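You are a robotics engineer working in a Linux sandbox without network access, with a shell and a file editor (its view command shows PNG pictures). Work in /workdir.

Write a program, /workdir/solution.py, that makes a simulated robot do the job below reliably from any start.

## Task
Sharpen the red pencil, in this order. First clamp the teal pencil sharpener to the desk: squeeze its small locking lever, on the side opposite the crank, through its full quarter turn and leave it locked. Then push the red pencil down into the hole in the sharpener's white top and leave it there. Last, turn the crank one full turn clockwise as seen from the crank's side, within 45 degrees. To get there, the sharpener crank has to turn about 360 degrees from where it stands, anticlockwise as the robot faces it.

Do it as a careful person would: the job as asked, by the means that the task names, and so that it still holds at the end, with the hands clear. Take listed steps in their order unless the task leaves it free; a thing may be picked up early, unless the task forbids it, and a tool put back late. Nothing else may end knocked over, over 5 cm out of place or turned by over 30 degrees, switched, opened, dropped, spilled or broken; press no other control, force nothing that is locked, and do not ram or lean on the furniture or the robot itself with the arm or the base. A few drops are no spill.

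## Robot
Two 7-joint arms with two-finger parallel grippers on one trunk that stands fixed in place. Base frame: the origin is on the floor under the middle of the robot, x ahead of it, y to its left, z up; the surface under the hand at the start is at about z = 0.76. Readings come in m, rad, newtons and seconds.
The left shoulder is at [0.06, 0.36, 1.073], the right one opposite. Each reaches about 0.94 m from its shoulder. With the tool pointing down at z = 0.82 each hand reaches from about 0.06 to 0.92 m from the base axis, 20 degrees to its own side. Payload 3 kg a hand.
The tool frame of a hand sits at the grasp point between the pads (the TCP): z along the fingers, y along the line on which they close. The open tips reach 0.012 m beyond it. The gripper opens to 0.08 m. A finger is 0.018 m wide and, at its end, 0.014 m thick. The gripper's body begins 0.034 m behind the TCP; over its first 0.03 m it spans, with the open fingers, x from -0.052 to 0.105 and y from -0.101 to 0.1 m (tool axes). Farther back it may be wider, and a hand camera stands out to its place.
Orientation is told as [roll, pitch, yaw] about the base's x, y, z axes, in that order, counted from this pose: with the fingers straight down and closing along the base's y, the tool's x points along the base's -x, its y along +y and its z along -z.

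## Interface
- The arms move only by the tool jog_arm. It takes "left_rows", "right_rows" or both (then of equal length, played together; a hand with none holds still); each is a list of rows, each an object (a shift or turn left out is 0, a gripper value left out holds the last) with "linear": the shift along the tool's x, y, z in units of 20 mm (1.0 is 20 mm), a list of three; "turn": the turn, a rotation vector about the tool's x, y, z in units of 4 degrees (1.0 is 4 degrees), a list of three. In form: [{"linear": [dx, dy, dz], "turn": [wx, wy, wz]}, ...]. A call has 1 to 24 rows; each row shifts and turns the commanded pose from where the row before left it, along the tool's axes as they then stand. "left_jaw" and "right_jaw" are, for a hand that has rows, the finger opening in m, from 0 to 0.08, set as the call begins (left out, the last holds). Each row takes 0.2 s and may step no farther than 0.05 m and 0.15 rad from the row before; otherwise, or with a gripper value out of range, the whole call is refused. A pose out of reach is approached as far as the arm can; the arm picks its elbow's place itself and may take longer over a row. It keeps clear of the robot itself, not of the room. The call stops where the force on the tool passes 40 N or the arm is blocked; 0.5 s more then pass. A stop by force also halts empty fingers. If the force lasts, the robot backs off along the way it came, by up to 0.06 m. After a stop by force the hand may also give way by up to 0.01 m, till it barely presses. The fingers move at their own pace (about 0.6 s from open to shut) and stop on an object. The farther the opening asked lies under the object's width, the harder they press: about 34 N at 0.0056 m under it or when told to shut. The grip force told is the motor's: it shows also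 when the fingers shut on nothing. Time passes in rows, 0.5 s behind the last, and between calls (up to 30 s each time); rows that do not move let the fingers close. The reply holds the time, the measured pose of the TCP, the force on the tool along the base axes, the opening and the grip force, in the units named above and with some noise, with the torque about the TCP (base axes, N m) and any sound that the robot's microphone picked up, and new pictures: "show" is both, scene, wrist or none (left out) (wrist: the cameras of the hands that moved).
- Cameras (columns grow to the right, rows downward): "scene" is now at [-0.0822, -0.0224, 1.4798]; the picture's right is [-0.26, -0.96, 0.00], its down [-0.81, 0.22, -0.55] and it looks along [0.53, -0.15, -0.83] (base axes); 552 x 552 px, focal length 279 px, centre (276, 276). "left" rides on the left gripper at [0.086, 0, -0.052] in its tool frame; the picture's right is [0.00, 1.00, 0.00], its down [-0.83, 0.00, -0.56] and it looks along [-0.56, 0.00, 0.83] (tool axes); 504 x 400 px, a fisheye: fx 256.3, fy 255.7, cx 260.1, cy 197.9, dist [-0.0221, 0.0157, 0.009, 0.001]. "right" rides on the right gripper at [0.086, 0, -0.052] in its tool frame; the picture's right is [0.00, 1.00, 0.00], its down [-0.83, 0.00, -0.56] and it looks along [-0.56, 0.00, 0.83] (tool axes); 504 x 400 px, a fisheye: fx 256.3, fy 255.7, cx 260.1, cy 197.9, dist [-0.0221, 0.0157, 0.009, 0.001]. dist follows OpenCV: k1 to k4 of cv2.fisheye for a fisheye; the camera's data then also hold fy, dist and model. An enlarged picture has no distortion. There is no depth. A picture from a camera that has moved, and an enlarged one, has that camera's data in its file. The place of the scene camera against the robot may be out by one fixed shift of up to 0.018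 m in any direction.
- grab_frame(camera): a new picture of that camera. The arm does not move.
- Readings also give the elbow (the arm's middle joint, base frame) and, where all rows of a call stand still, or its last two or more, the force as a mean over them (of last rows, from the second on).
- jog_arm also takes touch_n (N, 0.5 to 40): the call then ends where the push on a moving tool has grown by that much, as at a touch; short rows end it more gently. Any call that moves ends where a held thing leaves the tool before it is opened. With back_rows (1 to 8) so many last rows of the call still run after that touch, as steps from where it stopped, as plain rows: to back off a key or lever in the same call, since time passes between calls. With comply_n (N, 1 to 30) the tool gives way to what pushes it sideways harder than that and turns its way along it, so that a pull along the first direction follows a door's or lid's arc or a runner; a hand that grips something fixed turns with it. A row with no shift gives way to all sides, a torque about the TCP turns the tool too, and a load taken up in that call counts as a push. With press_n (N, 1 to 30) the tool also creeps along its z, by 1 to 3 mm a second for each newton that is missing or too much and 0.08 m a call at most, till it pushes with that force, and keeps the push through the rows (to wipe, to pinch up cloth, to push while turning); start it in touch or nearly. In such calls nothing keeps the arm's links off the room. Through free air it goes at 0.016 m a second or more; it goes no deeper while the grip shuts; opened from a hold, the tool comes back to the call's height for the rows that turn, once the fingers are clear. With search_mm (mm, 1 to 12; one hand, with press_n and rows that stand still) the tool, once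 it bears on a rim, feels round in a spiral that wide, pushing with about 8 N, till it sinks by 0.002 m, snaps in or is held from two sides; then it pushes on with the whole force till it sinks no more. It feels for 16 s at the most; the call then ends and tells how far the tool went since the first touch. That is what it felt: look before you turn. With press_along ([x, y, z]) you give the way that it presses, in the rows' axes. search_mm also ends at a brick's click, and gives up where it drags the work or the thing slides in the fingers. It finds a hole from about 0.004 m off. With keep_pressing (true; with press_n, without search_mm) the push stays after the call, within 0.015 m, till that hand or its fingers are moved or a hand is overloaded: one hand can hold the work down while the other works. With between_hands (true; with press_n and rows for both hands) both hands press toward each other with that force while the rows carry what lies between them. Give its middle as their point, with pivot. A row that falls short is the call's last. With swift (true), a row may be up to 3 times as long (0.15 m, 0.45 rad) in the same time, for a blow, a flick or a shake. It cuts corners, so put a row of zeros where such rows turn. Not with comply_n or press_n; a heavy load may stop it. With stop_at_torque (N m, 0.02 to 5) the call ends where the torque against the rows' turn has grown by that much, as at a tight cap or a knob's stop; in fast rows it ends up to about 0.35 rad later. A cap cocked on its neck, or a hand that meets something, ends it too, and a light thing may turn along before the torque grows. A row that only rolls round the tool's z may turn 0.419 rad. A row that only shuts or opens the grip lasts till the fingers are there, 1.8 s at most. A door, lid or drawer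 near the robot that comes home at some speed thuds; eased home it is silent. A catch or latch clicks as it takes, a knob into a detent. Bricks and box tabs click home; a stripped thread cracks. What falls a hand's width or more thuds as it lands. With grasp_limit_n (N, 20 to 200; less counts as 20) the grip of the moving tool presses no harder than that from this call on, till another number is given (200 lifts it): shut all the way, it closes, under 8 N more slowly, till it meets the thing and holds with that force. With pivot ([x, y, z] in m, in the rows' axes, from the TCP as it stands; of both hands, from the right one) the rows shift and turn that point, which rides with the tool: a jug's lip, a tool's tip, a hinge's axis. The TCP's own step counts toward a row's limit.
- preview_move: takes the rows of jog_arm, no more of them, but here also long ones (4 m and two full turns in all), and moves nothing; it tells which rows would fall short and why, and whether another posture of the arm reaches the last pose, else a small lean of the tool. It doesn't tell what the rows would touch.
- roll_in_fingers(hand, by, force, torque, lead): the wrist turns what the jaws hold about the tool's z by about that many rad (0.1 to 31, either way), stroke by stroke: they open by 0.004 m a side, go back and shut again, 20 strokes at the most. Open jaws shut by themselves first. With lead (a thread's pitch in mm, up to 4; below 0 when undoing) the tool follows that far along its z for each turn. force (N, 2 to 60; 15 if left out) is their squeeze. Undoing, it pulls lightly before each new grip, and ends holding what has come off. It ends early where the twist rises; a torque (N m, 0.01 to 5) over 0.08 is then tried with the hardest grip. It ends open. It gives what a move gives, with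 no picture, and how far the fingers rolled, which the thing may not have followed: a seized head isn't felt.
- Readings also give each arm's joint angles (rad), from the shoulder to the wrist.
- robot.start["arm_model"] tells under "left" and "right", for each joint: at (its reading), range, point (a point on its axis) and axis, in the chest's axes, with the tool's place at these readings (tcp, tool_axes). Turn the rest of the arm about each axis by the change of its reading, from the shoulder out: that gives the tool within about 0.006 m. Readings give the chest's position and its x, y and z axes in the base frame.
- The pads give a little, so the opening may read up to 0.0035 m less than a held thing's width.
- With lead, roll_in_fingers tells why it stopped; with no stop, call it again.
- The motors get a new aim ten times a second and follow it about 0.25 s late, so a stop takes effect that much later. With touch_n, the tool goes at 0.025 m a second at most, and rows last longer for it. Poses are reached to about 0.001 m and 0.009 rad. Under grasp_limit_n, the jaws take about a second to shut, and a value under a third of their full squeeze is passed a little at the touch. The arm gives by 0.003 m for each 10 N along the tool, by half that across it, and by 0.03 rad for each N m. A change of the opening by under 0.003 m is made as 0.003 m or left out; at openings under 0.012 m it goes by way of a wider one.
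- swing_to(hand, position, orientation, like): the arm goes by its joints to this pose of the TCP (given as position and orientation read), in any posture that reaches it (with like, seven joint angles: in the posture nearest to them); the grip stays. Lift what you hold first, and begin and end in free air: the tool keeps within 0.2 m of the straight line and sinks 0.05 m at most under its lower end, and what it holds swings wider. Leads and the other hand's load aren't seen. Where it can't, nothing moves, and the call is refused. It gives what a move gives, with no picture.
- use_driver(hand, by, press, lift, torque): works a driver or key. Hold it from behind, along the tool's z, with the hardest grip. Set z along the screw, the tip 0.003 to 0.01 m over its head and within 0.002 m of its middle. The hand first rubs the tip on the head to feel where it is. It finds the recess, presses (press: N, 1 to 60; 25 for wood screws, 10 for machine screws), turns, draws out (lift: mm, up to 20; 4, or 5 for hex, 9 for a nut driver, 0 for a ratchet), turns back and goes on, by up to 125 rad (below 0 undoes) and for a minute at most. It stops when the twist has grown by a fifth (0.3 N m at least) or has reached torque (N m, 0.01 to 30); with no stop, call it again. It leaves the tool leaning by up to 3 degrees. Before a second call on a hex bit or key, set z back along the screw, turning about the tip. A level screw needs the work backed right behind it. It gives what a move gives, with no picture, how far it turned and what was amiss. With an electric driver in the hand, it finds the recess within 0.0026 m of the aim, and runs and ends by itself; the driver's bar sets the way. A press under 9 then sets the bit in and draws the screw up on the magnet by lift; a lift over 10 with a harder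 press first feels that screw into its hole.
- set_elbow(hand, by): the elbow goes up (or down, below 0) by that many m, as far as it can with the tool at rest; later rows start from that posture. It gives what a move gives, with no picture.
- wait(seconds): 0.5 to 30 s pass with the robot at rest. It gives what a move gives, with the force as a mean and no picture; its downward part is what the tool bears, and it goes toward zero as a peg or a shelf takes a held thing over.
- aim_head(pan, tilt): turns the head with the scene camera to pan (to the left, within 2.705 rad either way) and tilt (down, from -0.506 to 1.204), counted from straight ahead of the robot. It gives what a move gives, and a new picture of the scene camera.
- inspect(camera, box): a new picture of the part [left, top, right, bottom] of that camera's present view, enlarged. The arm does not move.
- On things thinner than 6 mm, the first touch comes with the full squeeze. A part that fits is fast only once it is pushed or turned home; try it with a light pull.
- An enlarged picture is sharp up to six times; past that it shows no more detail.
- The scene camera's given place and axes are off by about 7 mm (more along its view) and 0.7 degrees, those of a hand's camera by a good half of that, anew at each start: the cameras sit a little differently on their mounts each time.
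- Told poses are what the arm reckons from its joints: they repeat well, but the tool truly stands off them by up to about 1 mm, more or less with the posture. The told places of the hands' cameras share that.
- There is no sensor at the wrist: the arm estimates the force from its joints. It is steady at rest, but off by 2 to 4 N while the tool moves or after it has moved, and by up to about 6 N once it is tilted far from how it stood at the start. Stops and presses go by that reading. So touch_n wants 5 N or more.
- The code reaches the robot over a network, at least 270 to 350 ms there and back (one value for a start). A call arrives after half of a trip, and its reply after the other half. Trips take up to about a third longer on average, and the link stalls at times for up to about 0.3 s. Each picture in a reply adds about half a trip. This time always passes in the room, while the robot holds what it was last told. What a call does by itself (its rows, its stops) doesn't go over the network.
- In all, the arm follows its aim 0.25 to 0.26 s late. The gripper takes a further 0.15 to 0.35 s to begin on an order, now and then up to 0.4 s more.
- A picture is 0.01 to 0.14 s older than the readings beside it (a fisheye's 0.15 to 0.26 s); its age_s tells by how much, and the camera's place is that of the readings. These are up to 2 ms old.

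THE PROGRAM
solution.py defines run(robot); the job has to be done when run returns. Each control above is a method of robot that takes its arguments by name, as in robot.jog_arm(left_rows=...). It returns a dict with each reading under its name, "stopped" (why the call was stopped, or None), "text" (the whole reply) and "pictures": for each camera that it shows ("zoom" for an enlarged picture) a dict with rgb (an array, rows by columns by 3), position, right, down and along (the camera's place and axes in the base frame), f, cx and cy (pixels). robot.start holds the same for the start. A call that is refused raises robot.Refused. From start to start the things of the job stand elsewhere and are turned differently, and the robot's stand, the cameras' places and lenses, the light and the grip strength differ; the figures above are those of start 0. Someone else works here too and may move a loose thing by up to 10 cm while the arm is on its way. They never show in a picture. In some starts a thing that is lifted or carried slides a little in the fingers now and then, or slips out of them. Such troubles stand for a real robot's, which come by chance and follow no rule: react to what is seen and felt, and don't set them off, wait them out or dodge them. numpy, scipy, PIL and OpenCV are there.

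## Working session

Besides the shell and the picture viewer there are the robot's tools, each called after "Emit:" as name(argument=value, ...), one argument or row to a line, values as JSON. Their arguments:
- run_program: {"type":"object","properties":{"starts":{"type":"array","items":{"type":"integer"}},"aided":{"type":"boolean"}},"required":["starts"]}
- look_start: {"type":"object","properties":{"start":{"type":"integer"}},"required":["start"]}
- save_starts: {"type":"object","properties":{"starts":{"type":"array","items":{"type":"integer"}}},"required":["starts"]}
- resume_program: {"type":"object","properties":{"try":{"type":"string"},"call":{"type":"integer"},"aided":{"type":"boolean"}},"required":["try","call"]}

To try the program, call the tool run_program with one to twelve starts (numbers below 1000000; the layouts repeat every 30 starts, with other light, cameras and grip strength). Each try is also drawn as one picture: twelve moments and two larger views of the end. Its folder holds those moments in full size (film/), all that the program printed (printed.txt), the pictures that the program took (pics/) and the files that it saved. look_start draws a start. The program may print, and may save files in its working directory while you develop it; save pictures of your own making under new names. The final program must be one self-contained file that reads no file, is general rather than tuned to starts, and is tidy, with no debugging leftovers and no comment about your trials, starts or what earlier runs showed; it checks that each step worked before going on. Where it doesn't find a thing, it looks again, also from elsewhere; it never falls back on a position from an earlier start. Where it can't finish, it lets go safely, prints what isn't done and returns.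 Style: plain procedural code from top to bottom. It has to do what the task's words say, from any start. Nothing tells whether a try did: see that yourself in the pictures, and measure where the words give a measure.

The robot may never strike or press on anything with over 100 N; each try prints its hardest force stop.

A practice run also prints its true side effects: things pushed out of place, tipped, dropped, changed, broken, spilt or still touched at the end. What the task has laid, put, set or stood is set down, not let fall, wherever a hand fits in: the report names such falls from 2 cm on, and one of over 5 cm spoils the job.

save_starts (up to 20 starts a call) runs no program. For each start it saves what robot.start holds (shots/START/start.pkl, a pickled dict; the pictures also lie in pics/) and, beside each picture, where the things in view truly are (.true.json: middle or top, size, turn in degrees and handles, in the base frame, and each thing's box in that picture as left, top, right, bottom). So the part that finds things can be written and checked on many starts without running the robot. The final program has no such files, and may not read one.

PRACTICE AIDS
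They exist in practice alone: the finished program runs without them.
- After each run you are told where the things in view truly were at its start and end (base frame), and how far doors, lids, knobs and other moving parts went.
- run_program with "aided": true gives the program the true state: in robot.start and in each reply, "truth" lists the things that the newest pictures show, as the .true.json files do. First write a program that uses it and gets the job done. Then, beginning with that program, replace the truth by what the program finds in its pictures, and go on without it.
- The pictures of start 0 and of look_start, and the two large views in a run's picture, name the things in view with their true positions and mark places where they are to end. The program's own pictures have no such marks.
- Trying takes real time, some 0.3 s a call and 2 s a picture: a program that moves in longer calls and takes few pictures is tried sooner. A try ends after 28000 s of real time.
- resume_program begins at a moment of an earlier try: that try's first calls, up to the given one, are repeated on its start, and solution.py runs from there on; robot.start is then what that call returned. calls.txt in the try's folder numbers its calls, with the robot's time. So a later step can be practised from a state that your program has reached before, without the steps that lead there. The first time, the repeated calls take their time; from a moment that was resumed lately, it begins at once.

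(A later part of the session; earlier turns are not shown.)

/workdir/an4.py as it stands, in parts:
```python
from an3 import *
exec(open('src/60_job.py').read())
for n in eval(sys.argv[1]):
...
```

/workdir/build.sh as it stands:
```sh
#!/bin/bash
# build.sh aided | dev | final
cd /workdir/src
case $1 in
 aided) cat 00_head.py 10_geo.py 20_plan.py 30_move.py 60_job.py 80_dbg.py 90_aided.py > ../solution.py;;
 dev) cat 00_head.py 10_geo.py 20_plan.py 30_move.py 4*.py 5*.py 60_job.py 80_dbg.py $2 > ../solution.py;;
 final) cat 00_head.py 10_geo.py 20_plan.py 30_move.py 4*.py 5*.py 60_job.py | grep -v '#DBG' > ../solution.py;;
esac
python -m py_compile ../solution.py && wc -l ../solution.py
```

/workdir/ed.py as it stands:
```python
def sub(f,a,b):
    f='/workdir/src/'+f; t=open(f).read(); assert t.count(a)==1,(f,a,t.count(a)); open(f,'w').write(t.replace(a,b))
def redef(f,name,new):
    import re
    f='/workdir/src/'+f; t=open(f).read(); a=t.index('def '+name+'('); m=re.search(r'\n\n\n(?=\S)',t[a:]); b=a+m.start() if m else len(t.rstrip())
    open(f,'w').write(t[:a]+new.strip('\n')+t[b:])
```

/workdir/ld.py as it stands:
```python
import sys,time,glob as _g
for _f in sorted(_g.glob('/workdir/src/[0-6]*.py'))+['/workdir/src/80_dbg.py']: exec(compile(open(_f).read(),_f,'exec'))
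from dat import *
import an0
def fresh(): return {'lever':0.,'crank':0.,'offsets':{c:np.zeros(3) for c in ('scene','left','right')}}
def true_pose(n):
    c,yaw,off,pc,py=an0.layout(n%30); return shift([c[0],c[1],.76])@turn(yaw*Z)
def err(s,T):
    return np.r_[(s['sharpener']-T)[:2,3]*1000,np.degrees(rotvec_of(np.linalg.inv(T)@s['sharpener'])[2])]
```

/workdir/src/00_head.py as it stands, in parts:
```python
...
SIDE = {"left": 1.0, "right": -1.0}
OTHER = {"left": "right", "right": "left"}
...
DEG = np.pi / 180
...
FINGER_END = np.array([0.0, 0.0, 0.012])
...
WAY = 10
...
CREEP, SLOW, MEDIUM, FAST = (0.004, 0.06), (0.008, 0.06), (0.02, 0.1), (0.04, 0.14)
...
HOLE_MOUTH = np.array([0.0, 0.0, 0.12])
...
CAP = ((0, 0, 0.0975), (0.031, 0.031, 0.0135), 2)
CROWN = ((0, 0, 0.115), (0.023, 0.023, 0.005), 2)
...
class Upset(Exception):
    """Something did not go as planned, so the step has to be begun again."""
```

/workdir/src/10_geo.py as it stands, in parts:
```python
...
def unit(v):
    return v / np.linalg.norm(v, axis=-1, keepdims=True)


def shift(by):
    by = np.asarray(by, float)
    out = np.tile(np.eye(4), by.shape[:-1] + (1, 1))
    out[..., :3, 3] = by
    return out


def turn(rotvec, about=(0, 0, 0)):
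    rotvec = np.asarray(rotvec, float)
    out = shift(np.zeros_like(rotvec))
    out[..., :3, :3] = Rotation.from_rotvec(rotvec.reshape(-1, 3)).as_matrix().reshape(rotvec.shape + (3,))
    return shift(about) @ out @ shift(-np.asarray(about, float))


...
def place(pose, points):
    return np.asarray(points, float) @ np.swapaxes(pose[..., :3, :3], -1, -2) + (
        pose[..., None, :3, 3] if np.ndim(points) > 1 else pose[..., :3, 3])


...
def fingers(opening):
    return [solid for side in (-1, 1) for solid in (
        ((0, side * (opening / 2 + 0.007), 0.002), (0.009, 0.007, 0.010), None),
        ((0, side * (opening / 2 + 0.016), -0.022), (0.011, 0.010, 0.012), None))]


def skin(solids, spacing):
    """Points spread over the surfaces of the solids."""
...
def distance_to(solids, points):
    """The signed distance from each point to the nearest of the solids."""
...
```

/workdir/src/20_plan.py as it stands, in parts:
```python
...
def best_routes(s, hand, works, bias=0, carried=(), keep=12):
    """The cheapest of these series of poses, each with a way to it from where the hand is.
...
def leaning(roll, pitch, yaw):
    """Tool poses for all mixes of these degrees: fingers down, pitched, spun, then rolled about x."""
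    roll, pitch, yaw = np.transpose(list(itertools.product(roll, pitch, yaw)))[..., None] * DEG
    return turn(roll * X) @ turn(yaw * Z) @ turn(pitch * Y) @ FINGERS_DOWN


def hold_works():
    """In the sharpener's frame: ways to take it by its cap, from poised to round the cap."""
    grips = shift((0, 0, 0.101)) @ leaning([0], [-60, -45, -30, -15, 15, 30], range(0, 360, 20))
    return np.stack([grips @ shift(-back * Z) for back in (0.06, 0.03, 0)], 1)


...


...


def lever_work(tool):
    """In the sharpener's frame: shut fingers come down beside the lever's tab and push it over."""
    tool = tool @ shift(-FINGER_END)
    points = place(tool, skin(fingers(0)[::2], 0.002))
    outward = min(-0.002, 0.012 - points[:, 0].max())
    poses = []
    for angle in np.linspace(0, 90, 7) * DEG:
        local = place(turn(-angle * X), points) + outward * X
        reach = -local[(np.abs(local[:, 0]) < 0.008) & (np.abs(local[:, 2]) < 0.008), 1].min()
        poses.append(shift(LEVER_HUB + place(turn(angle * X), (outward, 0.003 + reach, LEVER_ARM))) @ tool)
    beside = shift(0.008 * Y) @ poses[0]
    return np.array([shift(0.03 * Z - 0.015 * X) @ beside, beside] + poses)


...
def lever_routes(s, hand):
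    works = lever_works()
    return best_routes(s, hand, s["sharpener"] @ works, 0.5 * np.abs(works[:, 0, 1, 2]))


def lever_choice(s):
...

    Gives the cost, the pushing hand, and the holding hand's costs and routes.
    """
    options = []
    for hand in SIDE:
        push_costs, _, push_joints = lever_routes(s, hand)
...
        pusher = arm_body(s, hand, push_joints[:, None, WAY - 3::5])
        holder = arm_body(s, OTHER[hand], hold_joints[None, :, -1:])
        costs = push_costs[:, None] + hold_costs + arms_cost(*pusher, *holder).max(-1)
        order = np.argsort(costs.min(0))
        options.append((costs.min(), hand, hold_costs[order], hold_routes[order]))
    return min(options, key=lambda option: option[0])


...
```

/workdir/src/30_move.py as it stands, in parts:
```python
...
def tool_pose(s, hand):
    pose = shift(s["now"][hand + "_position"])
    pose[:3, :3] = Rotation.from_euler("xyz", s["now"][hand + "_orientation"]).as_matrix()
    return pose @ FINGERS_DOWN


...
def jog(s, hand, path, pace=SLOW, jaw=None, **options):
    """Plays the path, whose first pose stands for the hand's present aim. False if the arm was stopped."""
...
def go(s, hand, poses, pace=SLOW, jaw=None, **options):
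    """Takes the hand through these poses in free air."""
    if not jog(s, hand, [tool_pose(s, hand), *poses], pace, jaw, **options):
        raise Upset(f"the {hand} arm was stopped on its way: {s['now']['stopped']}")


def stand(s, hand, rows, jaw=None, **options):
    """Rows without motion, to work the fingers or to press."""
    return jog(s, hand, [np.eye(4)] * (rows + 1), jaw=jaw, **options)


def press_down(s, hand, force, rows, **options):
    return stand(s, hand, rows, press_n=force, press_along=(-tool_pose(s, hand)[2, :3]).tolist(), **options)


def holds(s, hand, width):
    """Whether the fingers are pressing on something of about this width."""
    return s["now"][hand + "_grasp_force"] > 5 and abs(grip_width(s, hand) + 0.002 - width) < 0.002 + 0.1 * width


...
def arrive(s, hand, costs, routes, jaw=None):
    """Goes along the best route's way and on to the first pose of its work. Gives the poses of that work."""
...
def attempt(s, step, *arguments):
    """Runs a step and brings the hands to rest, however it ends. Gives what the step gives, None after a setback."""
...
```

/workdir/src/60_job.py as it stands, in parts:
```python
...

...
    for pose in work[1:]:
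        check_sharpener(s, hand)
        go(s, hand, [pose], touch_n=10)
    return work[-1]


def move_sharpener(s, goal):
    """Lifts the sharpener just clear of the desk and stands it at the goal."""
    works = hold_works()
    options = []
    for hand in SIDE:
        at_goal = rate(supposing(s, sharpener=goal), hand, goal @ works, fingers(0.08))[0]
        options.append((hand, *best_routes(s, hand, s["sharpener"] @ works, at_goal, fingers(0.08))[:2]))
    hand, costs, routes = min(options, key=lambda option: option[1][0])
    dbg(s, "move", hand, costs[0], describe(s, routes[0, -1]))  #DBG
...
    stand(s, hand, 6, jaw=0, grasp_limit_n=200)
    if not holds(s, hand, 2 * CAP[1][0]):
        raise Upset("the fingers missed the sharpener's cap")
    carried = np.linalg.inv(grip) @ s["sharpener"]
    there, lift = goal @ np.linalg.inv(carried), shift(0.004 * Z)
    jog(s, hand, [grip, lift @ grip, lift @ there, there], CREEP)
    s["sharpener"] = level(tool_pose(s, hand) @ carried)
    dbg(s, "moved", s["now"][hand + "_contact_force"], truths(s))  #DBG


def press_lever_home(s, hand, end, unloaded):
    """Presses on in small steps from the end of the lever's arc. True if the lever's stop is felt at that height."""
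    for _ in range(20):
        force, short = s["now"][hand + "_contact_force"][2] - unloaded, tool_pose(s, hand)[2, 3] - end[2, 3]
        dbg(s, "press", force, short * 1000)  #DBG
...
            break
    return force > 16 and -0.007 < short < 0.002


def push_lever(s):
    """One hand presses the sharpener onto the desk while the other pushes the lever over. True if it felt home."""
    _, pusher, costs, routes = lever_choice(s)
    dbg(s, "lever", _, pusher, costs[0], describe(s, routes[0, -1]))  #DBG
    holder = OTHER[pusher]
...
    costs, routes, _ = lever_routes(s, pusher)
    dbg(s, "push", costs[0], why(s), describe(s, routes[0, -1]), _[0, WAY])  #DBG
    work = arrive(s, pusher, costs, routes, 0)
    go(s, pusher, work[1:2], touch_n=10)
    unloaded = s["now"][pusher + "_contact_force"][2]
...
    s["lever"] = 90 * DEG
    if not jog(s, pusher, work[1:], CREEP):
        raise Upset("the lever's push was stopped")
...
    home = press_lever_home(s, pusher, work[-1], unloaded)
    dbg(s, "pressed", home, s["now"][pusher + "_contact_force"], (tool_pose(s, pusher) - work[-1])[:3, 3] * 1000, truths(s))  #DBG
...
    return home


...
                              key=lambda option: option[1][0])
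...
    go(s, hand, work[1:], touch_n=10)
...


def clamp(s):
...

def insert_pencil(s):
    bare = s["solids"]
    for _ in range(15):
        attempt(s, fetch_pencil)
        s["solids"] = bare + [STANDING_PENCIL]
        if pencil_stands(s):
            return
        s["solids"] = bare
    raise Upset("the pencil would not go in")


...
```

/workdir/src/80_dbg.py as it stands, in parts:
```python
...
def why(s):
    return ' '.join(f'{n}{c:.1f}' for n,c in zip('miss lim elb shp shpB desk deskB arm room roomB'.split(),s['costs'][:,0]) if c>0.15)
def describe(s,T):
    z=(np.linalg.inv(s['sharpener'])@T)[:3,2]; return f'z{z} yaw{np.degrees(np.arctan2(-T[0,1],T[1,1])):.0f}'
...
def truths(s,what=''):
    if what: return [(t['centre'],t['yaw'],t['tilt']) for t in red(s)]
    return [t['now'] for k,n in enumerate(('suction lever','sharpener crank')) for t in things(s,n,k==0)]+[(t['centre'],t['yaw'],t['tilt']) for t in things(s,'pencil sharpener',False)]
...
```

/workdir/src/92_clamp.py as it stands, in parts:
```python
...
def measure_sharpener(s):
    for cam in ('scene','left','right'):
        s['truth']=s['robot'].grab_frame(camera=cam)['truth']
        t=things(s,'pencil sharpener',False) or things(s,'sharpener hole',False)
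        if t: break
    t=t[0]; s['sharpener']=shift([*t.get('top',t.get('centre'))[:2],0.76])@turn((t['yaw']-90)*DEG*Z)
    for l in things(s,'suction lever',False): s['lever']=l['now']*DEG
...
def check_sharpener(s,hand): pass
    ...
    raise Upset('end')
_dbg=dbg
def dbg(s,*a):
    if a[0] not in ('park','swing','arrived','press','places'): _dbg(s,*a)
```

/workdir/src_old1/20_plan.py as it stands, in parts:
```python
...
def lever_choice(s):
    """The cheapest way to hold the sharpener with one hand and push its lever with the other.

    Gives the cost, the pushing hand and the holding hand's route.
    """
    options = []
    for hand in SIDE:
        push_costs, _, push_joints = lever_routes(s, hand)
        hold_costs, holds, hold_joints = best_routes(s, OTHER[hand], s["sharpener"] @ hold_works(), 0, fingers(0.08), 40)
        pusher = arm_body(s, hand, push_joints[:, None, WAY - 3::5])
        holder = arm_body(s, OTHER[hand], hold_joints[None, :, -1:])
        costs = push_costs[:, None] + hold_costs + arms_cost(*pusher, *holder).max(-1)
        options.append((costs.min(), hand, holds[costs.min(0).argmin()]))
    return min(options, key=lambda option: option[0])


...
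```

```bash
cd /workdir && cat > e1.py <<'EOF'
from ed import *
sub('20_plan.py','''def lever_work(tool):''','''def press_works():
    """In the sharpener's frame: ways to bring shut fingertips down to just over its top."""
    tools = leaning([0], [-60, -45, -30, -15, 15, 30], range(0, 360, 20))
    tools = tools @ shift(np.outer(np.sign(tools[:, 2, 0]), 0.009 * X) - FINGER_END)
    return np.stack([shift(HOLE_MOUTH + height * Z) @ tools for height in (0.05, 0.025, 0.003)], 1)


def nudge_works():
    """In the sharpener's frame: shut fingertips come up to its cap's side, and then a little into it."""
    yaws = np.repeat([np.arange(0, 360, 20)], 2, 0).ravel()
    inward = place(turn(np.outer(yaws * DEG, Z)), X)
    tools = leaning([0], [-30, -45], yaws[:18]) @ shift(0.009 * X - FINGER_END)
    return np.stack([shift((CAP[0][2] + height) * Z - (CAP[1][0] + gap) * inward) @ tools
                     for gap, height in ((0.02, 0.04), (0.02, 0), (0.006, 0), (-0.008, 0))], 1)


def lever_work(tool):''')
sub('20_plan.py','''best_routes(s, OTHER[hand], s["sharpener"] @ hold_works(), 0, fingers(0.08), 40)''','''best_routes(s, OTHER[hand], s["sharpener"] @ press_works(), keep=40)''')
sub('20_plan.py','The cheapest way to hold the sharpener with one hand','The cheapest way to press the sharpener down with one hand')
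redef('60_job.py','reach_cap','''
def come_close(s, hand, costs, routes, jaw):
    """Brings the hand to the end of the best route to the sharpener, looking at it on the way. Gives the tool's pose."""
    work = arrive(s, hand, costs, routes, jaw)
    for pose in work[1:]:
        check_sharpener(s, hand)
        go(s, hand, [pose], touch_n=10)
    return work[-1]
''')
t=open('src/60_job.py').read()
a=t.index('def grip_cap'); b=t.index('def move_sharpener'); t=t[:a]+t[b:]
open('src/60_job.py','w').write(t)
sub('60_job.py','''    grip = reach_cap(s, hand, costs, routes)
    grip_cap(s, hand)
''','''    grip = come_close(s, hand, costs, routes, 0.08)
    stand(s, hand, 6, jaw=0, grasp_limit_n=200)
    if not holds(s, hand, 2 * CAP[1][0]):
        raise Upset("the fingers missed the sharpener's cap")
''')
redef('60_job.py','press_lever_home','''
def press_lever_home(s, hand, end, unloaded):
    """Presses on in small steps from the end of the lever's arc. True if the lever's stop is felt at that height."""
    for _ in range(20):
        force, short = s["now"][hand + "_contact_force"][2] - unloaded, tool_pose(s, hand)[2, 3] - end[2, 3]
        dbg(s, "press", force, short * 1000)  #DBG
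        if force > (16 if short < 0.0015 else 28) or short < -0.007 or not jog(s, hand, [end, shift(-0.0012 * Z) @ end]):
            break
    return force > 16 and -0.007 < short < 0.002
''')
redef('60_job.py','push_lever','''
def push_lever(s):
    """One hand presses the sharpener onto the desk while the other pushes the lever over. True if it felt home."""
    _, pusher, costs, routes = lever_choice(s)
    dbg(s, "lever", _, pusher, costs[0], describe(s, routes[0, -1]))  #DBG
    holder = OTHER[pusher]
    come_close(s, holder, costs, routes, 0)
    costs, routes, _ = lever_routes(s, pusher)
    dbg(s, "push", costs[0], why(s), describe(s, routes[0, -1]), _[0, WAY])  #DBG
    work = arrive(s, pusher, costs, routes, 0)
    go(s, pusher, work[1:2], touch_n=10)
    unloaded = s["now"][pusher + "_contact_force"][2]
    if not press_down(s, holder, 25, 10, keep_pressing=True):
        raise Upset("the press on the sharpener was stopped")
    dbg(s, "holding", s["now"][holder + "_contact_force"], truths(s))  #DBG
    s["lever"] = 90 * DEG
    if not jog(s, pusher, work[1:], CREEP):
        raise Upset("the lever's push was stopped")
    dbg(s, "pushed", unloaded, s["now"][pusher + "_contact_force"], (tool_pose(s, pusher) - work[-1])[:3, 3] * 1000, s["now"][holder + "_contact_force"])  #DBG
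    home = press_lever_home(s, pusher, work[-1], unloaded)
    dbg(s, "pressed", home, s["now"][pusher + "_contact_force"], (tool_pose(s, pusher) - work[-1])[:3, 3] * 1000, truths(s))  #DBG
    for hand in (pusher, holder):
        go(s, hand, [shift(0.02 * Z) @ tool_pose(s, hand)])
    return home


def stands_fast(s):
    """Whether the sharpener withstands a light push from the side, which a loose one would yield to."""
    works = s["sharpener"] @ nudge_works()
    hand, costs, routes = min([(hand, *best_routes(s, hand, works[:, :3], carried=fingers(0))[:2]) for hand in SIDE],
                              key=lambda option: option[1][0])
    dbg(s, "nudge", hand, costs[0], describe(s, routes[0, -1]))  #DBG
    work = arrive(s, hand, costs, routes, 0)
    go(s, hand, work[1:], touch_n=10)
    inward = unit(work[2, :3, 3] - work[1, :3, 3])
    resisted = not jog(s, hand, [work[2], shift(0.014 * inward) @ work[2]], (0.001, 0.01), touch_n=9)
    dbg(s, "nudged", resisted, (tool_pose(s, hand) - work[2])[:3, 3] @ inward * 1000, s["now"][hand + "_contact_force"])  #DBG
    go(s, hand, work[1:2])
    return resisted
''')
t=open('src/92_clamp.py').read()
a=t.index('def insert_pencil'); b=t.index('_dbg=dbg')
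t=t[:a]+'''def insert_pencil(s):
    attempt(s,stands_fast); measure_sharpener(s)
    raise Upset('end')
'''+t[b:]
t=t.replace("dbg(s,'true',t,s['lever']/DEG)","dbg(s,'true',s['sharpener'][:2,3]*1000,t['yaw'],s['lever']/DEG)")
open('src/92_clamp.py','w').write(t)
EOF
python e1.py && ./build.sh dev 92_clamp.py && python - <<'EOF'
from ld import *
for W in (press_works(),nudge_works()):
    print(W.shape,[np.round(np.percentile(distance_to([CAP,CROWN],place(W[:,k],skin(fingers(0),0.002))).min(-1),[0,50,100])*1000,1) for k in range(W.shape[1])])
W=nudge_works(); print(W[0,2]); print(W[20,2])
W=press_works(); P=place(W[:,2],skin(fingers(0),0.002)); print([P[i][P[i][:,2]<P[i][:,2].min()+1e-5].mean(0).round(4)*1000 for i in (0,20,80,100)])
EOF
```

```text
1415 ../solution.py
(108, 3, 4, 4) [array([50., 50., 50.]), array([25., 25., 25.]), array([3., 3., 3.])]
(36, 4, 4, 4) [array([32.9, 33. , 33. ]), array([20., 20., 20.]), array([6., 6., 6.]), array([-8., -8., -8.])]
[[-0.87  0.    0.5  -0.05]
 [ 0.    1.    0.    0.  ]
 [-0.5   0.   -0.87  0.1 ]
 [ 0.    0.    0.    1.  ]]
[[-0.54 -0.64  0.54 -0.04]
 [-0.45  0.77  0.45 -0.03]
 [-0.71  0.   -0.71  0.1 ]
 [ 0.    0.    0.    1.  ]]
[array([  0.,   0., 123.]), array([  0.,  -0., 123.]), array([  0.,  -0., 123.]), array([  0.,   0., 123.])]
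```

```bash
cd /workdir && ls && cat build.sh && wc -l src/* && cat src/00_head.py src/10_geo.py src/20_plan.py
```

```text
__pycache__
an0.py
an1.py
an2.py
an3.py
an4.py
build.sh
dat.py
e1.py
ed.py
ld.py
lib0.py
meas.py
meas2.py
mont.py
mp.py
o1.txt
o2.txt
pics
prof.py
runs
shots
solution.py
src
src_old1
start0
t1.py
t10.py
t2.py
t3.py
t4.py
t5.py
t6.py
t7.py
t8.py
t9.py
tab.py
v
zm.py
#!/bin/bash
# build.sh aided | dev | final
cd /workdir/src
case $1 in
 aided) cat 00_head.py 10_geo.py 20_plan.py 30_move.py 60_job.py 80_dbg.py 90_aided.py > ../solution.py;;
 dev) cat 00_head.py 10_geo.py 20_plan.py 30_move.py 4*.py 5*.py 60_job.py 80_dbg.py $2 > ../solution.py;;
 final) cat 00_head.py 10_geo.py 20_plan.py 30_move.py 4*.py 5*.py 60_job.py | grep -v '#DBG' > ../solution.py;;
esac
python -m py_compile ../solution.py && wc -l ../solution.py
   82 src/00_head.py
   82 src/10_geo.py
  285 src/20_plan.py
  116 src/30_move.py
   69 src/40_see.py
  153 src/42_sharp.py
   45 src/44_map.py
   89 src/46_pencil.py
  156 src/50_look.py
  266 src/60_job.py
   46 src/80_dbg.py
   29 src/90_aided.py
   29 src/91_collect.py
   26 src/92_clamp.py
 1473 total
"""Clamp the pencil sharpener, put the red pencil in and turn the crank once.

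The sharpener's frame has its origin under the middle of its foot, x toward the
crank and z up. Poses are 4 x 4 matrices in the base frame unless said otherwise.
"""
import contextlib
import functools
import itertools

import cv2
import numpy as np
from scipy import ndimage, spatial
from scipy.optimize import least_squares
from scipy.spatial.transform import Rotation

SIDE = {"left": 1.0, "right": -1.0}
OTHER = {"left": "right", "right": "left"}
X, Y, Z = np.eye(3)
DEG = np.pi / 180
FINGERS_DOWN = np.diag([-1.0, 1.0, -1.0, 1.0])
DESK_Z = 0.76
CAMERA_AT = np.array([0.086, 0.0, -0.052])
CAMERA_AXES = np.array([[0.0, 1.0, 0.0], [-0.8264, 0.0, -0.5631], [-0.5631, 0.0, 0.8264]])
CAMERA_DIP = 55.7
WRIST_AT = np.array([0.0, 0.0, -0.2])
FINGER_END = np.array([0.0, 0.0, 0.012])
BALL = 0.05
WAY = 10
PARK = {"left": (0.38, 0.31, 1.12), "right": (0.38, -0.42, 1.12)}
STATIONS = {"left": [((0.36, 0.22, 1.25), 55), ((0.54, 0.3, 1.2), 0), ((0.54, 0.06, 1.2), 0)],
            "right": [((0.36, -0.3, 1.25), -55), ((0.54, -0.36, 1.2), 0), ((0.54, -0.12, 1.2), 0)]}
DETOURS = np.array([(0, 0, 0.07), (0, 0.13, 0.03), (-0.08, 0.16, 0.02), (-0.1, 0, 0.05)])
TOO_RISKY = 8
CREEP, SLOW, MEDIUM, FAST = (0.004, 0.06), (0.008, 0.06), (0.02, 0.1), (0.04, 0.14)
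MAP_CORNER, MAP_CELL, MAP_SHAPE = np.array([0.15, -0.7, 0.75]), 0.008, (110, 175, 72)

HOLE_MOUTH = np.array([0.0, 0.0, 0.12])
SHARPENER_MIDDLE = np.array([0.0, 0.0, 0.06])
HOLE_DEPTH = 0.035
LEVER_HUB = np.array([-0.049, 0.0, 0.022])
LEVER_ARM = 0.032
LOCKED = 80 * DEG
CRANK_HUB = np.array([0.061, 0.0, 0.068])
CRANK_ARM = 0.036
STROKE = 30 * DEG
PENCIL_LENGTH = 0.148
RED_LENGTH = 0.132
PENCIL_RADIUS = 0.004
PENCIL_DEPTH = 0.009
HOVER = 0.03

# Solids are given as middle, half sizes and the axis that they are round about (None for a box).
FOOT = ((0, 0, 0.003), (0.052, 0.052, 0.003), 2)
BODY = ((0, 0, 0.045), (0.0305, 0.0335, 0.039), None)
CAP = ((0, 0, 0.0975), (0.031, 0.031, 0.0135), 2)
CROWN = ((0, 0, 0.115), (0.023, 0.023, 0.005), 2)
KNOB = ((0, -0.043, 0.032), (0.006, 0.009, 0.006), 1)
TAB = ((-0.049, 0, 0.054), (0.008, 0.003, 0.008), None)
SHAFT = ((0.038, 0, 0.068), (0.007, 0.007, 0.007), 0)
WEB = ((0.043, 0, 0.086), (0.0015, 0.005, 0.023), None)
HANDLE = ((0.0612, 0, 0.104), (0.0168, 0.0073, 0.0073), 0)
CRANK_SWEEP = ((0.06, 0, 0.068), (0.018, 0.044, 0.044), 0)
STANDING_PENCIL = ((0, 0, 0.18), (0.01, 0.01, 0.06), 2)
STEM = ((-0.042, 0, 0.036), (0.0015, 0.004, 0.016), None)
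TRAY = ((0, -0.0335, 0.0325), (0.026, 0.001, 0.0165), None)
TEAL, WHITE, BLACK, STEEL = (1, 0, 0), (0, 1, 0), (0, 0, 1), (0, 0, 0)
PAINTED = [(FOOT, BLACK), (BODY, TEAL), (CAP, WHITE), (CROWN, WHITE), (TRAY, WHITE), (KNOB, WHITE), (SHAFT, STEEL)]
HOUSING = [FOOT, BODY, CAP, CROWN, KNOB, SHAFT]
HAND = [
    ((0, 0, -0.071), (0.019, 0.102, 0.037), None),
    ((-0.041, 0, -0.064), (0.011, 0.018, 0.019), None),
    ((0.092, 0, -0.068), (0.018, 0.013, 0.018), None),
    ((0.05, 0, -0.081), (0.03, 0.005, 0.012), None),
    ((0, 0, -0.135), (0.046, 0.046, 0.03), 2),
    ((0, 0, -0.127), (0.02, 0.1, 0.02), None),
]


class Upset(Exception):
    """Something did not go as planned, so the step has to be begun again."""


# ---------------------------------------------------------------- geometry

def unit(v):
    return v / np.linalg.norm(v, axis=-1, keepdims=True)


def shift(by):
    by = np.asarray(by, float)
    out = np.tile(np.eye(4), by.shape[:-1] + (1, 1))
    out[..., :3, 3] = by
    return out


def turn(rotvec, about=(0, 0, 0)):
    rotvec = np.asarray(rotvec, float)
    out = shift(np.zeros_like(rotvec))
    out[..., :3, :3] = Rotation.from_rotvec(rotvec.reshape(-1, 3)).as_matrix().reshape(rotvec.shape + (3,))
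    return shift(about) @ out @ shift(-np.asarray(about, float))


def rotvec_of(pose):
    return Rotation.from_matrix(pose[..., :3, :3].reshape(-1, 3, 3)).as_rotvec().reshape(pose.shape[:-2] + (3,))


def place(pose, points):
    return np.asarray(points, float) @ np.swapaxes(pose[..., :3, :3], -1, -2) + (
        pose[..., None, :3, 3] if np.ndim(points) > 1 else pose[..., :3, 3])


def moved_to(pose, position):
    return shift(position - pose[..., :3, 3]) @ pose


def between(start, end, part):
    """The pose that lies the given part of the way from start to end."""
    swing = turn(rotvec_of(np.linalg.inv(start) @ end) * part)
    return shift((end[..., :3, 3] - start[..., :3, 3]) * part) @ start @ swing


def apart(first, second):
    """How far two poses put a point 0.06 m out from their origin apart, at the most."""
    return np.linalg.norm((first - second)[:3, 3]) + 0.06 * np.linalg.norm(rotvec_of(np.linalg.inv(first) @ second))


def level(pose):
    """The pose set upright on the desk."""
    return shift([*pose[:2, 3], DESK_Z]) @ turn(np.arctan2(pose[1, 0], pose[0, 0]) * Z)


def fingers(opening):
    return [solid for side in (-1, 1) for solid in (
        ((0, side * (opening / 2 + 0.007), 0.002), (0.009, 0.007, 0.010), None),
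        ((0, side * (opening / 2 + 0.016), -0.022), (0.011, 0.010, 0.012), None))]


def skin(solids, spacing):
    """Points spread over the surfaces of the solids."""
    points = []
    for middle, half, axis in solids:
        grid = np.stack(np.meshgrid(*[np.linspace(-1, 1, 2 + int(2 * h / spacing)) for h in half]), -1).reshape(-1, 3)
        grid = grid[np.abs(grid).max(axis=1) == 1]
        if axis is not None:
            across = np.arange(3) != axis
            grid[:, across] /= np.maximum(np.linalg.norm(grid[:, across], axis=1, keepdims=True), 1)
        points.append(grid * half + middle)
    return np.concatenate(points)


def distance_to(solids, points):
    """The signed distance from each point to the nearest of the solids."""
    nearest = np.inf
    for middle, half, axis in solids:
        off = [np.abs(points[..., k] - middle[k]) for k in range(3)]
        if axis is None:
            out = [off[k] - half[k] for k in range(3)]
        else:
            out = [off[axis] - half[axis], np.hypot(off[axis - 1], off[axis - 2]) - half[axis - 1]]
        outside = np.sqrt(sum(np.maximum(d, 0) ** 2 for d in out))
        nearest = np.minimum(nearest, outside + np.minimum(np.maximum.reduce(out), 0))
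    return nearest


# ---------------------------------------------------------------- choosing arm poses

def joints_of(s, hand):
    return np.array(s["now"][hand + "_joint angles"])


def arm_chain(s, hand, joints):
    """The joints' points and axes and the tool's pose at these joint angles."""
    model = s["arms"][hand]
    frame = s["chest"] @ shift(np.zeros(joints.shape[:-1] + (3,)))
    points, axes = [], []
    for k, (point, axis) in enumerate(zip(model["point"], model["axis"])):
        points.append(place(frame, point))
        axes.append(frame[..., :3, :3] @ axis)
        frame = frame @ turn(np.multiply.outer(joints[..., k] - model["at"][k], axis), point)
    tool = shift(model["tcp"])
    tool[:3, :3] = np.transpose(model["tool_axes"])
    return np.stack(points, -2), np.stack(axes, -2), frame @ tool


def arm_body(s, hand, joints):
    """The tool's pose, and the middles of balls of BALL radius that cover the arm from elbow to flange."""
    points, axes, tool = arm_chain(s, hand, joints)
    elbow, wrist = points[..., 3, :], points[..., 4, :]
    plate = -SIDE[hand] * 0.07 * axes[..., 5, :]
    balls = [place(tool, (0, 0, -0.17)), place(tool, (0, 0, -0.215)), wrist, wrist + plate]
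    balls += [wrist + (elbow - wrist) * part + plate * bulge
              for part, bulge in ((0.25, 1), (0.5, 0.7), (0.5, 0), (0.75, 0), (1, 0.8), (1, -0.8))]
    return tool, np.stack(balls, -2)


def travel(hand, start, goals, steps):
    """Paths to the goals on which the wrist goes straight and the hand spins the way its last joint allows."""
    def split(pose):
        lean = pose @ FINGERS_DOWN
        spin = np.arctan2(lean[..., 1, 0] - lean[..., 0, 1], lean[..., 0, 0] + lean[..., 1, 1])
        spin = SIDE[hand] * ((SIDE[hand] * spin + 260 * DEG) % (2 * np.pi) - 260 * DEG)
        spin = np.multiply.outer(spin, Z)
        return np.concatenate([place(pose, WRIST_AT), rotvec_of(lean @ turn(-spin)), spin], -1)[..., None, :]

    mix = split(start) + (split(goals) - split(start)) * (np.arange(1, steps + 1) / steps)[:, None]
    return shift(mix[..., :3]) @ turn(mix[..., 3:6]) @ turn(mix[..., 6:]) @ FINGERS_DOWN @ shift(-WRIST_AT)


def follow(s, hand, paths):
    """Joint angles along each path, elbow up, coming from the present ones; and how far each pose is missed."""
    low, high = np.transpose(s["arms"][hand]["range"])
    joints = np.tile(joints_of(s, hand), (len(paths), 1))
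    lead_in = travel(hand, arm_chain(s, hand, joints[0])[2], paths[:, 0], 4)
    angles, misses = [], []
    for goal in np.swapaxes(np.concatenate([lead_in, paths], 1), 0, 1):
        for _ in range(4):
            points, axes, tool = arm_chain(s, hand, joints)
            error = np.concatenate([goal[:, :3, 3] - tool[:, :3, 3], 0.2 * rotvec_of(goal @ np.linalg.inv(tool))], 1)
            jac = np.concatenate([np.cross(axes, tool[:, None, :3, 3] - points), 0.2 * axes], 2)
            drift = -0.3 * joints * (np.arange(7) == 2)
            pull = np.linalg.solve(np.swapaxes(jac, 1, 2) @ jac + 1e-4 * np.eye(6),
                                   (error - np.einsum("nj,njk->nk", drift, jac))[..., None])
            joints = np.clip(joints + np.clip((jac @ pull)[..., 0] + drift, -0.4, 0.4), low, high)
        angles.append(joints)
        misses.append(np.linalg.norm(error, axis=1))
    return np.stack(angles[4:], 1), np.stack(misses[4:], 1)


def lack(value, wanted, least):
    """0 where the value is as wanted, 1 where it is down to the least that will do."""
    return (np.maximum(wanted - value, 0) / (wanted - least)) ** 2


def arms_cost(tool, balls, other_tool, other_balls):
    """The cost of two arms coming near each other, given their tools' poses and their balls."""
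    solids = HAND + [((0, 0, -0.011), (0.011, 0.03, 0.023), None)]
    gaps = [distance_to(solids, place(np.linalg.inv(other_tool) @ tool, skin(solids, 0.05))) + 0.015,
            distance_to(solids, place(np.linalg.inv(other_tool), balls)) - BALL,
            distance_to(solids, place(np.linalg.inv(tool), other_balls)) - BALL,
            np.linalg.norm(balls[..., None, :] - other_balls[..., None, :, :], axis=-1).min(-1) - 2 * BALL]
    return lack(np.min([gap.min(-1) for gap in gaps], axis=0), 0.055, 0.025)


def room_gap(s, points):
    """How far the points are from the things that were mapped on the desk."""
    cells = np.clip(((points - MAP_CORNER) / MAP_CELL).astype(int), 0, np.array(MAP_SHAPE) - 1)
    return s["room"][cells[..., 0], cells[..., 1], cells[..., 2]]


def rate(s, hand, paths, carried=()):
    """The cost of each path, under about 1 where it is safe, and the joint angles along it.

    It counts reach, joint limits, the sharpener, the desk, the other things on it and the other arm.
    """
    joints, miss = follow(s, hand, paths)
    low, high = np.transpose(s["arms"][hand]["range"])
    shell = skin(HAND + list(carried), 0.016)
    inward = np.linalg.inv(s["sharpener"])
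    other = arm_body(s, OTHER[hand], joints_of(s, OTHER[hand]))
    worst = 0
    for step in range(paths.shape[1]):
        tools, angles = paths[:, step], joints[:, step]
        points, balls = place(tools, shell), arm_body(s, hand, angles)[1]
        worst = np.maximum(worst, [
            lack(-miss[:, step], -0.001, -0.004),
            lack(np.minimum(angles - low, high - angles).min(-1), 0.45, 0.08),
            lack(angles[:, 3], 1.2, 0.6),
            lack(distance_to(s["solids"], place(inward @ tools, shell)).min(-1), 0.012, 0.004),
            lack(distance_to(s["solids"], place(inward, balls)).min(-1) - BALL, 0.03, 0.005),
            lack(points[..., 2].min(-1) - DESK_Z, 0.03, 0.012),
            lack(balls[..., 2].min(-1) - BALL - DESK_Z, 0.13, 0.06),
            arms_cost(tools, balls, *other),
            lack(room_gap(s, points).min(-1), 0.04, 0.015),
            lack(room_gap(s, balls).min(-1) - BALL, 0.07, 0.03)])
    s["costs"] = worst  #DBG
    return worst.sum(0), joints


def best_routes(s, hand, works, bias=0, carried=(), keep=12):
    """The cheapest of these series of poses, each with a way to it from where the hand is.

    Gives their costs, their poses and the joint angles along them, the cheapest first.
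    """
    bias = np.zeros(len(works)) + bias
    best = np.argsort(rate(s, hand, works, carried)[0] + bias)[:keep]
    start = arm_chain(s, hand, joints_of(s, hand))[2]
    paths = []
    for offset in DETOURS * (1, SIDE[hand], 1):
        way = [shift(offset * part) @ works[best, :1] for part in (2 / 3, 1 / 3)]
        paths.append(np.concatenate([travel(hand, start, shift(offset) @ works[best, 0], WAY - 2), *way, works[best]], 1))
    paths = np.concatenate(paths)
    cost, joints = rate(s, hand, paths, carried)
    cost = cost + np.tile(bias[best], 4) + np.repeat([0, 0.05, 0.1, 0.05], len(best))
    order = cost.reshape(4, -1).argmin(0) * len(best) + np.arange(len(best))
    order = order[np.argsort(cost[order])]
    s["costs"] = s["costs"][:, order]  #DBG
    return cost[order], paths[order], joints[order]


def supposing(s, hand=None, joints=None, **changes):
    """A copy of the state in which an arm stands elsewhere or something else is changed."""
    now = dict(s["now"], **({hand + "_joint angles": joints} if hand else {}))
    return dict(s, now=now, **changes)


def leaning(roll, pitch, yaw):
    """Tool poses for all mixes of these degrees: fingers down, pitched, spun, then rolled about x."""
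    roll, pitch, yaw = np.transpose(list(itertools.product(roll, pitch, yaw)))[..., None] * DEG
    return turn(roll * X) @ turn(yaw * Z) @ turn(pitch * Y) @ FINGERS_DOWN


def hold_works():
    """In the sharpener's frame: ways to take it by its cap, from poised to round the cap."""
    grips = shift((0, 0, 0.101)) @ leaning([0], [-60, -45, -30, -15, 15, 30], range(0, 360, 20))
    return np.stack([grips @ shift(-back * Z) for back in (0.06, 0.03, 0)], 1)


def press_works():
    """In the sharpener's frame: ways to bring shut fingertips down to just over its top."""
    tools = leaning([0], [-60, -45, -30, -15, 15, 30], range(0, 360, 20))
    tools = tools @ shift(np.outer(np.sign(tools[:, 2, 0]), 0.009 * X) - FINGER_END)
    return np.stack([shift(HOLE_MOUTH + height * Z) @ tools for height in (0.05, 0.025, 0.003)], 1)


def nudge_works():
    """In the sharpener's frame: shut fingertips come up to its cap's side, and then a little into it."""
    yaws = np.repeat([np.arange(0, 360, 20)], 2, 0).ravel()
    inward = place(turn(np.outer(yaws * DEG, Z)), X)
    tools = leaning([0], [-30, -45], yaws[:18]) @ shift(0.009 * X - FINGER_END)
    return np.stack([shift((CAP[0][2] + height) * Z - (CAP[1][0] + gap) * inward) @ tools
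                     for gap, height in ((0.02, 0.04), (0.02, 0), (0.006, 0), (-0.008, 0))], 1)


def lever_work(tool):
    """In the sharpener's frame: shut fingers come down beside the lever's tab and push it over."""
    tool = tool @ shift(-FINGER_END)
    points = place(tool, skin(fingers(0)[::2], 0.002))
    outward = min(-0.002, 0.012 - points[:, 0].max())
    poses = []
    for angle in np.linspace(0, 90, 7) * DEG:
        local = place(turn(-angle * X), points) + outward * X
        reach = -local[(np.abs(local[:, 0]) < 0.008) & (np.abs(local[:, 2]) < 0.008), 1].min()
        poses.append(shift(LEVER_HUB + place(turn(angle * X), (outward, 0.003 + reach, LEVER_ARM))) @ tool)
    beside = shift(0.008 * Y) @ poses[0]
    return np.array([shift(0.03 * Z - 0.015 * X) @ beside, beside] + poses)


@functools.cache
def lever_works():
    tools = np.concatenate([leaning([-20, 0, 20], [-24, -32, -40, -50], range(-60, 61, 15)),
                            leaning([-20, 0, 20], [32, 42, 52], range(135, 226, 15))])
    works = np.array([lever_work(tool) for tool in tools])
    return works[distance_to(HOUSING, place(works, skin(HAND + fingers(0), 0.008))).min(axis=(1, 2)) > 0.004]


def lever_routes(s, hand):
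    works = lever_works()
    return best_routes(s, hand, s["sharpener"] @ works, 0.5 * np.abs(works[:, 0, 1, 2]))


def lever_choice(s):
    """The cheapest way to press the sharpener down with one hand and push its lever with the other.

    Gives the cost, the pushing hand, and the holding hand's costs and routes.
    """
    options = []
    for hand in SIDE:
        push_costs, _, push_joints = lever_routes(s, hand)
        hold_costs, hold_routes, hold_joints = best_routes(s, OTHER[hand], s["sharpener"] @ press_works(), keep=40)
        pusher = arm_body(s, hand, push_joints[:, None, WAY - 3::5])
        holder = arm_body(s, OTHER[hand], hold_joints[None, :, -1:])
        costs = push_costs[:, None] + hold_costs + arms_cost(*pusher, *holder).max(-1)
        order = np.argsort(costs.min(0))
        options.append((costs.min(), hand, hold_costs[order], hold_routes[order]))
    return min(options, key=lambda option: option[0])


def stroke_works(angle, sweep, camera_outside):
    """In the sharpener's frame: ways to hold the crank's handle at this angle and go on with it by sweep.

    The handle doesn't spin, so the hand turns along as far as the handle would else roll out of the fingers.
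    """
    rolls = range(-60, 61, 15)
    tools = leaning(rolls, range(30, 61, 10), [0]) if camera_outside else leaning(rolls, range(-38, 5, 7), [180])
    twist = sweep * abs(np.sin(angle + sweep / 2))
    return np.stack([shift(place(turn(-(angle + sweep * part) * X, CRANK_HUB), CRANK_HUB + (0.01, 0, CRANK_ARM)))
                     @ turn(twist * (0.5 - part) * X) @ tools @ shift(-0.003 * Z) for part in (0, 1 / 3, 2 / 3, 1)], 1)


def crank_choice(s):
    """The hand, and the way round that it is held, for which the worst stroke of the crank is cheapest."""
    s = supposing(s, solids=HOUSING + [STANDING_PENCIL])
    options = []
    for hand, camera_outside in itertools.product(SIDE, (False, True)):
        works = np.concatenate([stroke_works(k * STROKE, STROKE, camera_outside) for k in (0, 2, 4, 5, 6, 7, 9)])
        costs = rate(s, hand, s["sharpener"] @ works[:, ::3])[0].reshape(7, -1)
        options.append((costs.min(1).max(), hand, camera_outside))
    return min(options)


def clear_of_handle(s):
    """The shift that takes open fingers off the crank's handle."""
    return shift(s["sharpener"][:3, :3] @ (0.02, 0, 0.03))


def handle_routes(s, hand, sweep, camera_outside):
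    """Ways to the crank's handle for a first stroke."""
    works = s["sharpener"] @ stroke_works(s["crank"], sweep, camera_outside)
    return best_routes(s, hand, np.concatenate([clear_of_handle(s) @ works[:, :1], works], 1))


def next_stroke(s, hand, sweep, camera_outside):
    """The cheapest stroke from where the crank stands, with no more change of hold than is worth while."""
    works = s["sharpener"] @ stroke_works(s["crank"], sweep, camera_outside)
    change = np.linalg.norm(rotvec_of(np.linalg.inv(tool_pose(s, hand)) @ works[:, 0]), axis=1)
    costs = rate(s, hand, works)[0] + 0.3 * change + 10 * (change > 65 * DEG)
    s["costs"] = s["costs"][:, np.argsort(costs)]  #DBG
    return costs.min(), works[costs.argmin()]


def pencil_solids(held):
    """Small boxes along a pencil that has the given pose in the tool's frame."""
    middles = place(held, np.outer(np.linspace(-0.5, 0.5, 9) * PENCIL_LENGTH, X))
    return [(middle, (PENCIL_RADIUS,) * 3, None) for middle in middles]


def pencil_grips():
    """Poses of the pencil in the tool's frame, x toward its point; and what speaks against each."""
    for back, facing in itertools.product((0.04, 0.025, 0.058, 0.01, -0.02, -0.05), (-1, 1)):
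        held = shift((facing * back, 0, PENCIL_DEPTH)) @ FINGERS_DOWN @ turn(np.pi * (facing > 0) * Z)
        yield held, 30 * abs(back - 0.04)


def pencil_routes(s, hand, pencil, held):
    """Ways down to a place on the desk where the pencil lies or is to lie."""
    grip = pencil @ np.linalg.inv(held)
    tips = place(np.linalg.inv(s["sharpener"]) @ grip, skin(fingers(0.03), 0.01))
    works = np.array([[shift(height * Z) @ grip for height in (0.1, 0.03, 0)]])
    return best_routes(s, hand, works, lack(distance_to(s["solids"], tips).min(), 0.008, 0.003))


def insert_routes(s, hand, held):
    """Ways to bring the pencil upright over the hole, side on to the head, from where it can be pushed in."""
    upright = turn(np.outer(np.arange(0, 360, 10) * DEG, Z)) @ turn(90 * DEG * Y) @ np.linalg.inv(held)
    over = shift(place(s["sharpener"], HOLE_MOUTH) + (PENCIL_LENGTH / 2 + HOVER) * Z) @ upright[:, None]
    pushed_in = rate(s, hand, shift(-(HOVER + HOLE_DEPTH) * Z) @ over, fingers(0.03))[0]
    return best_routes(s, hand, over, pushed_in + lack(np.abs(upright[:, 0, 1]), 0.9, 0.5), pencil_solids(held))
```

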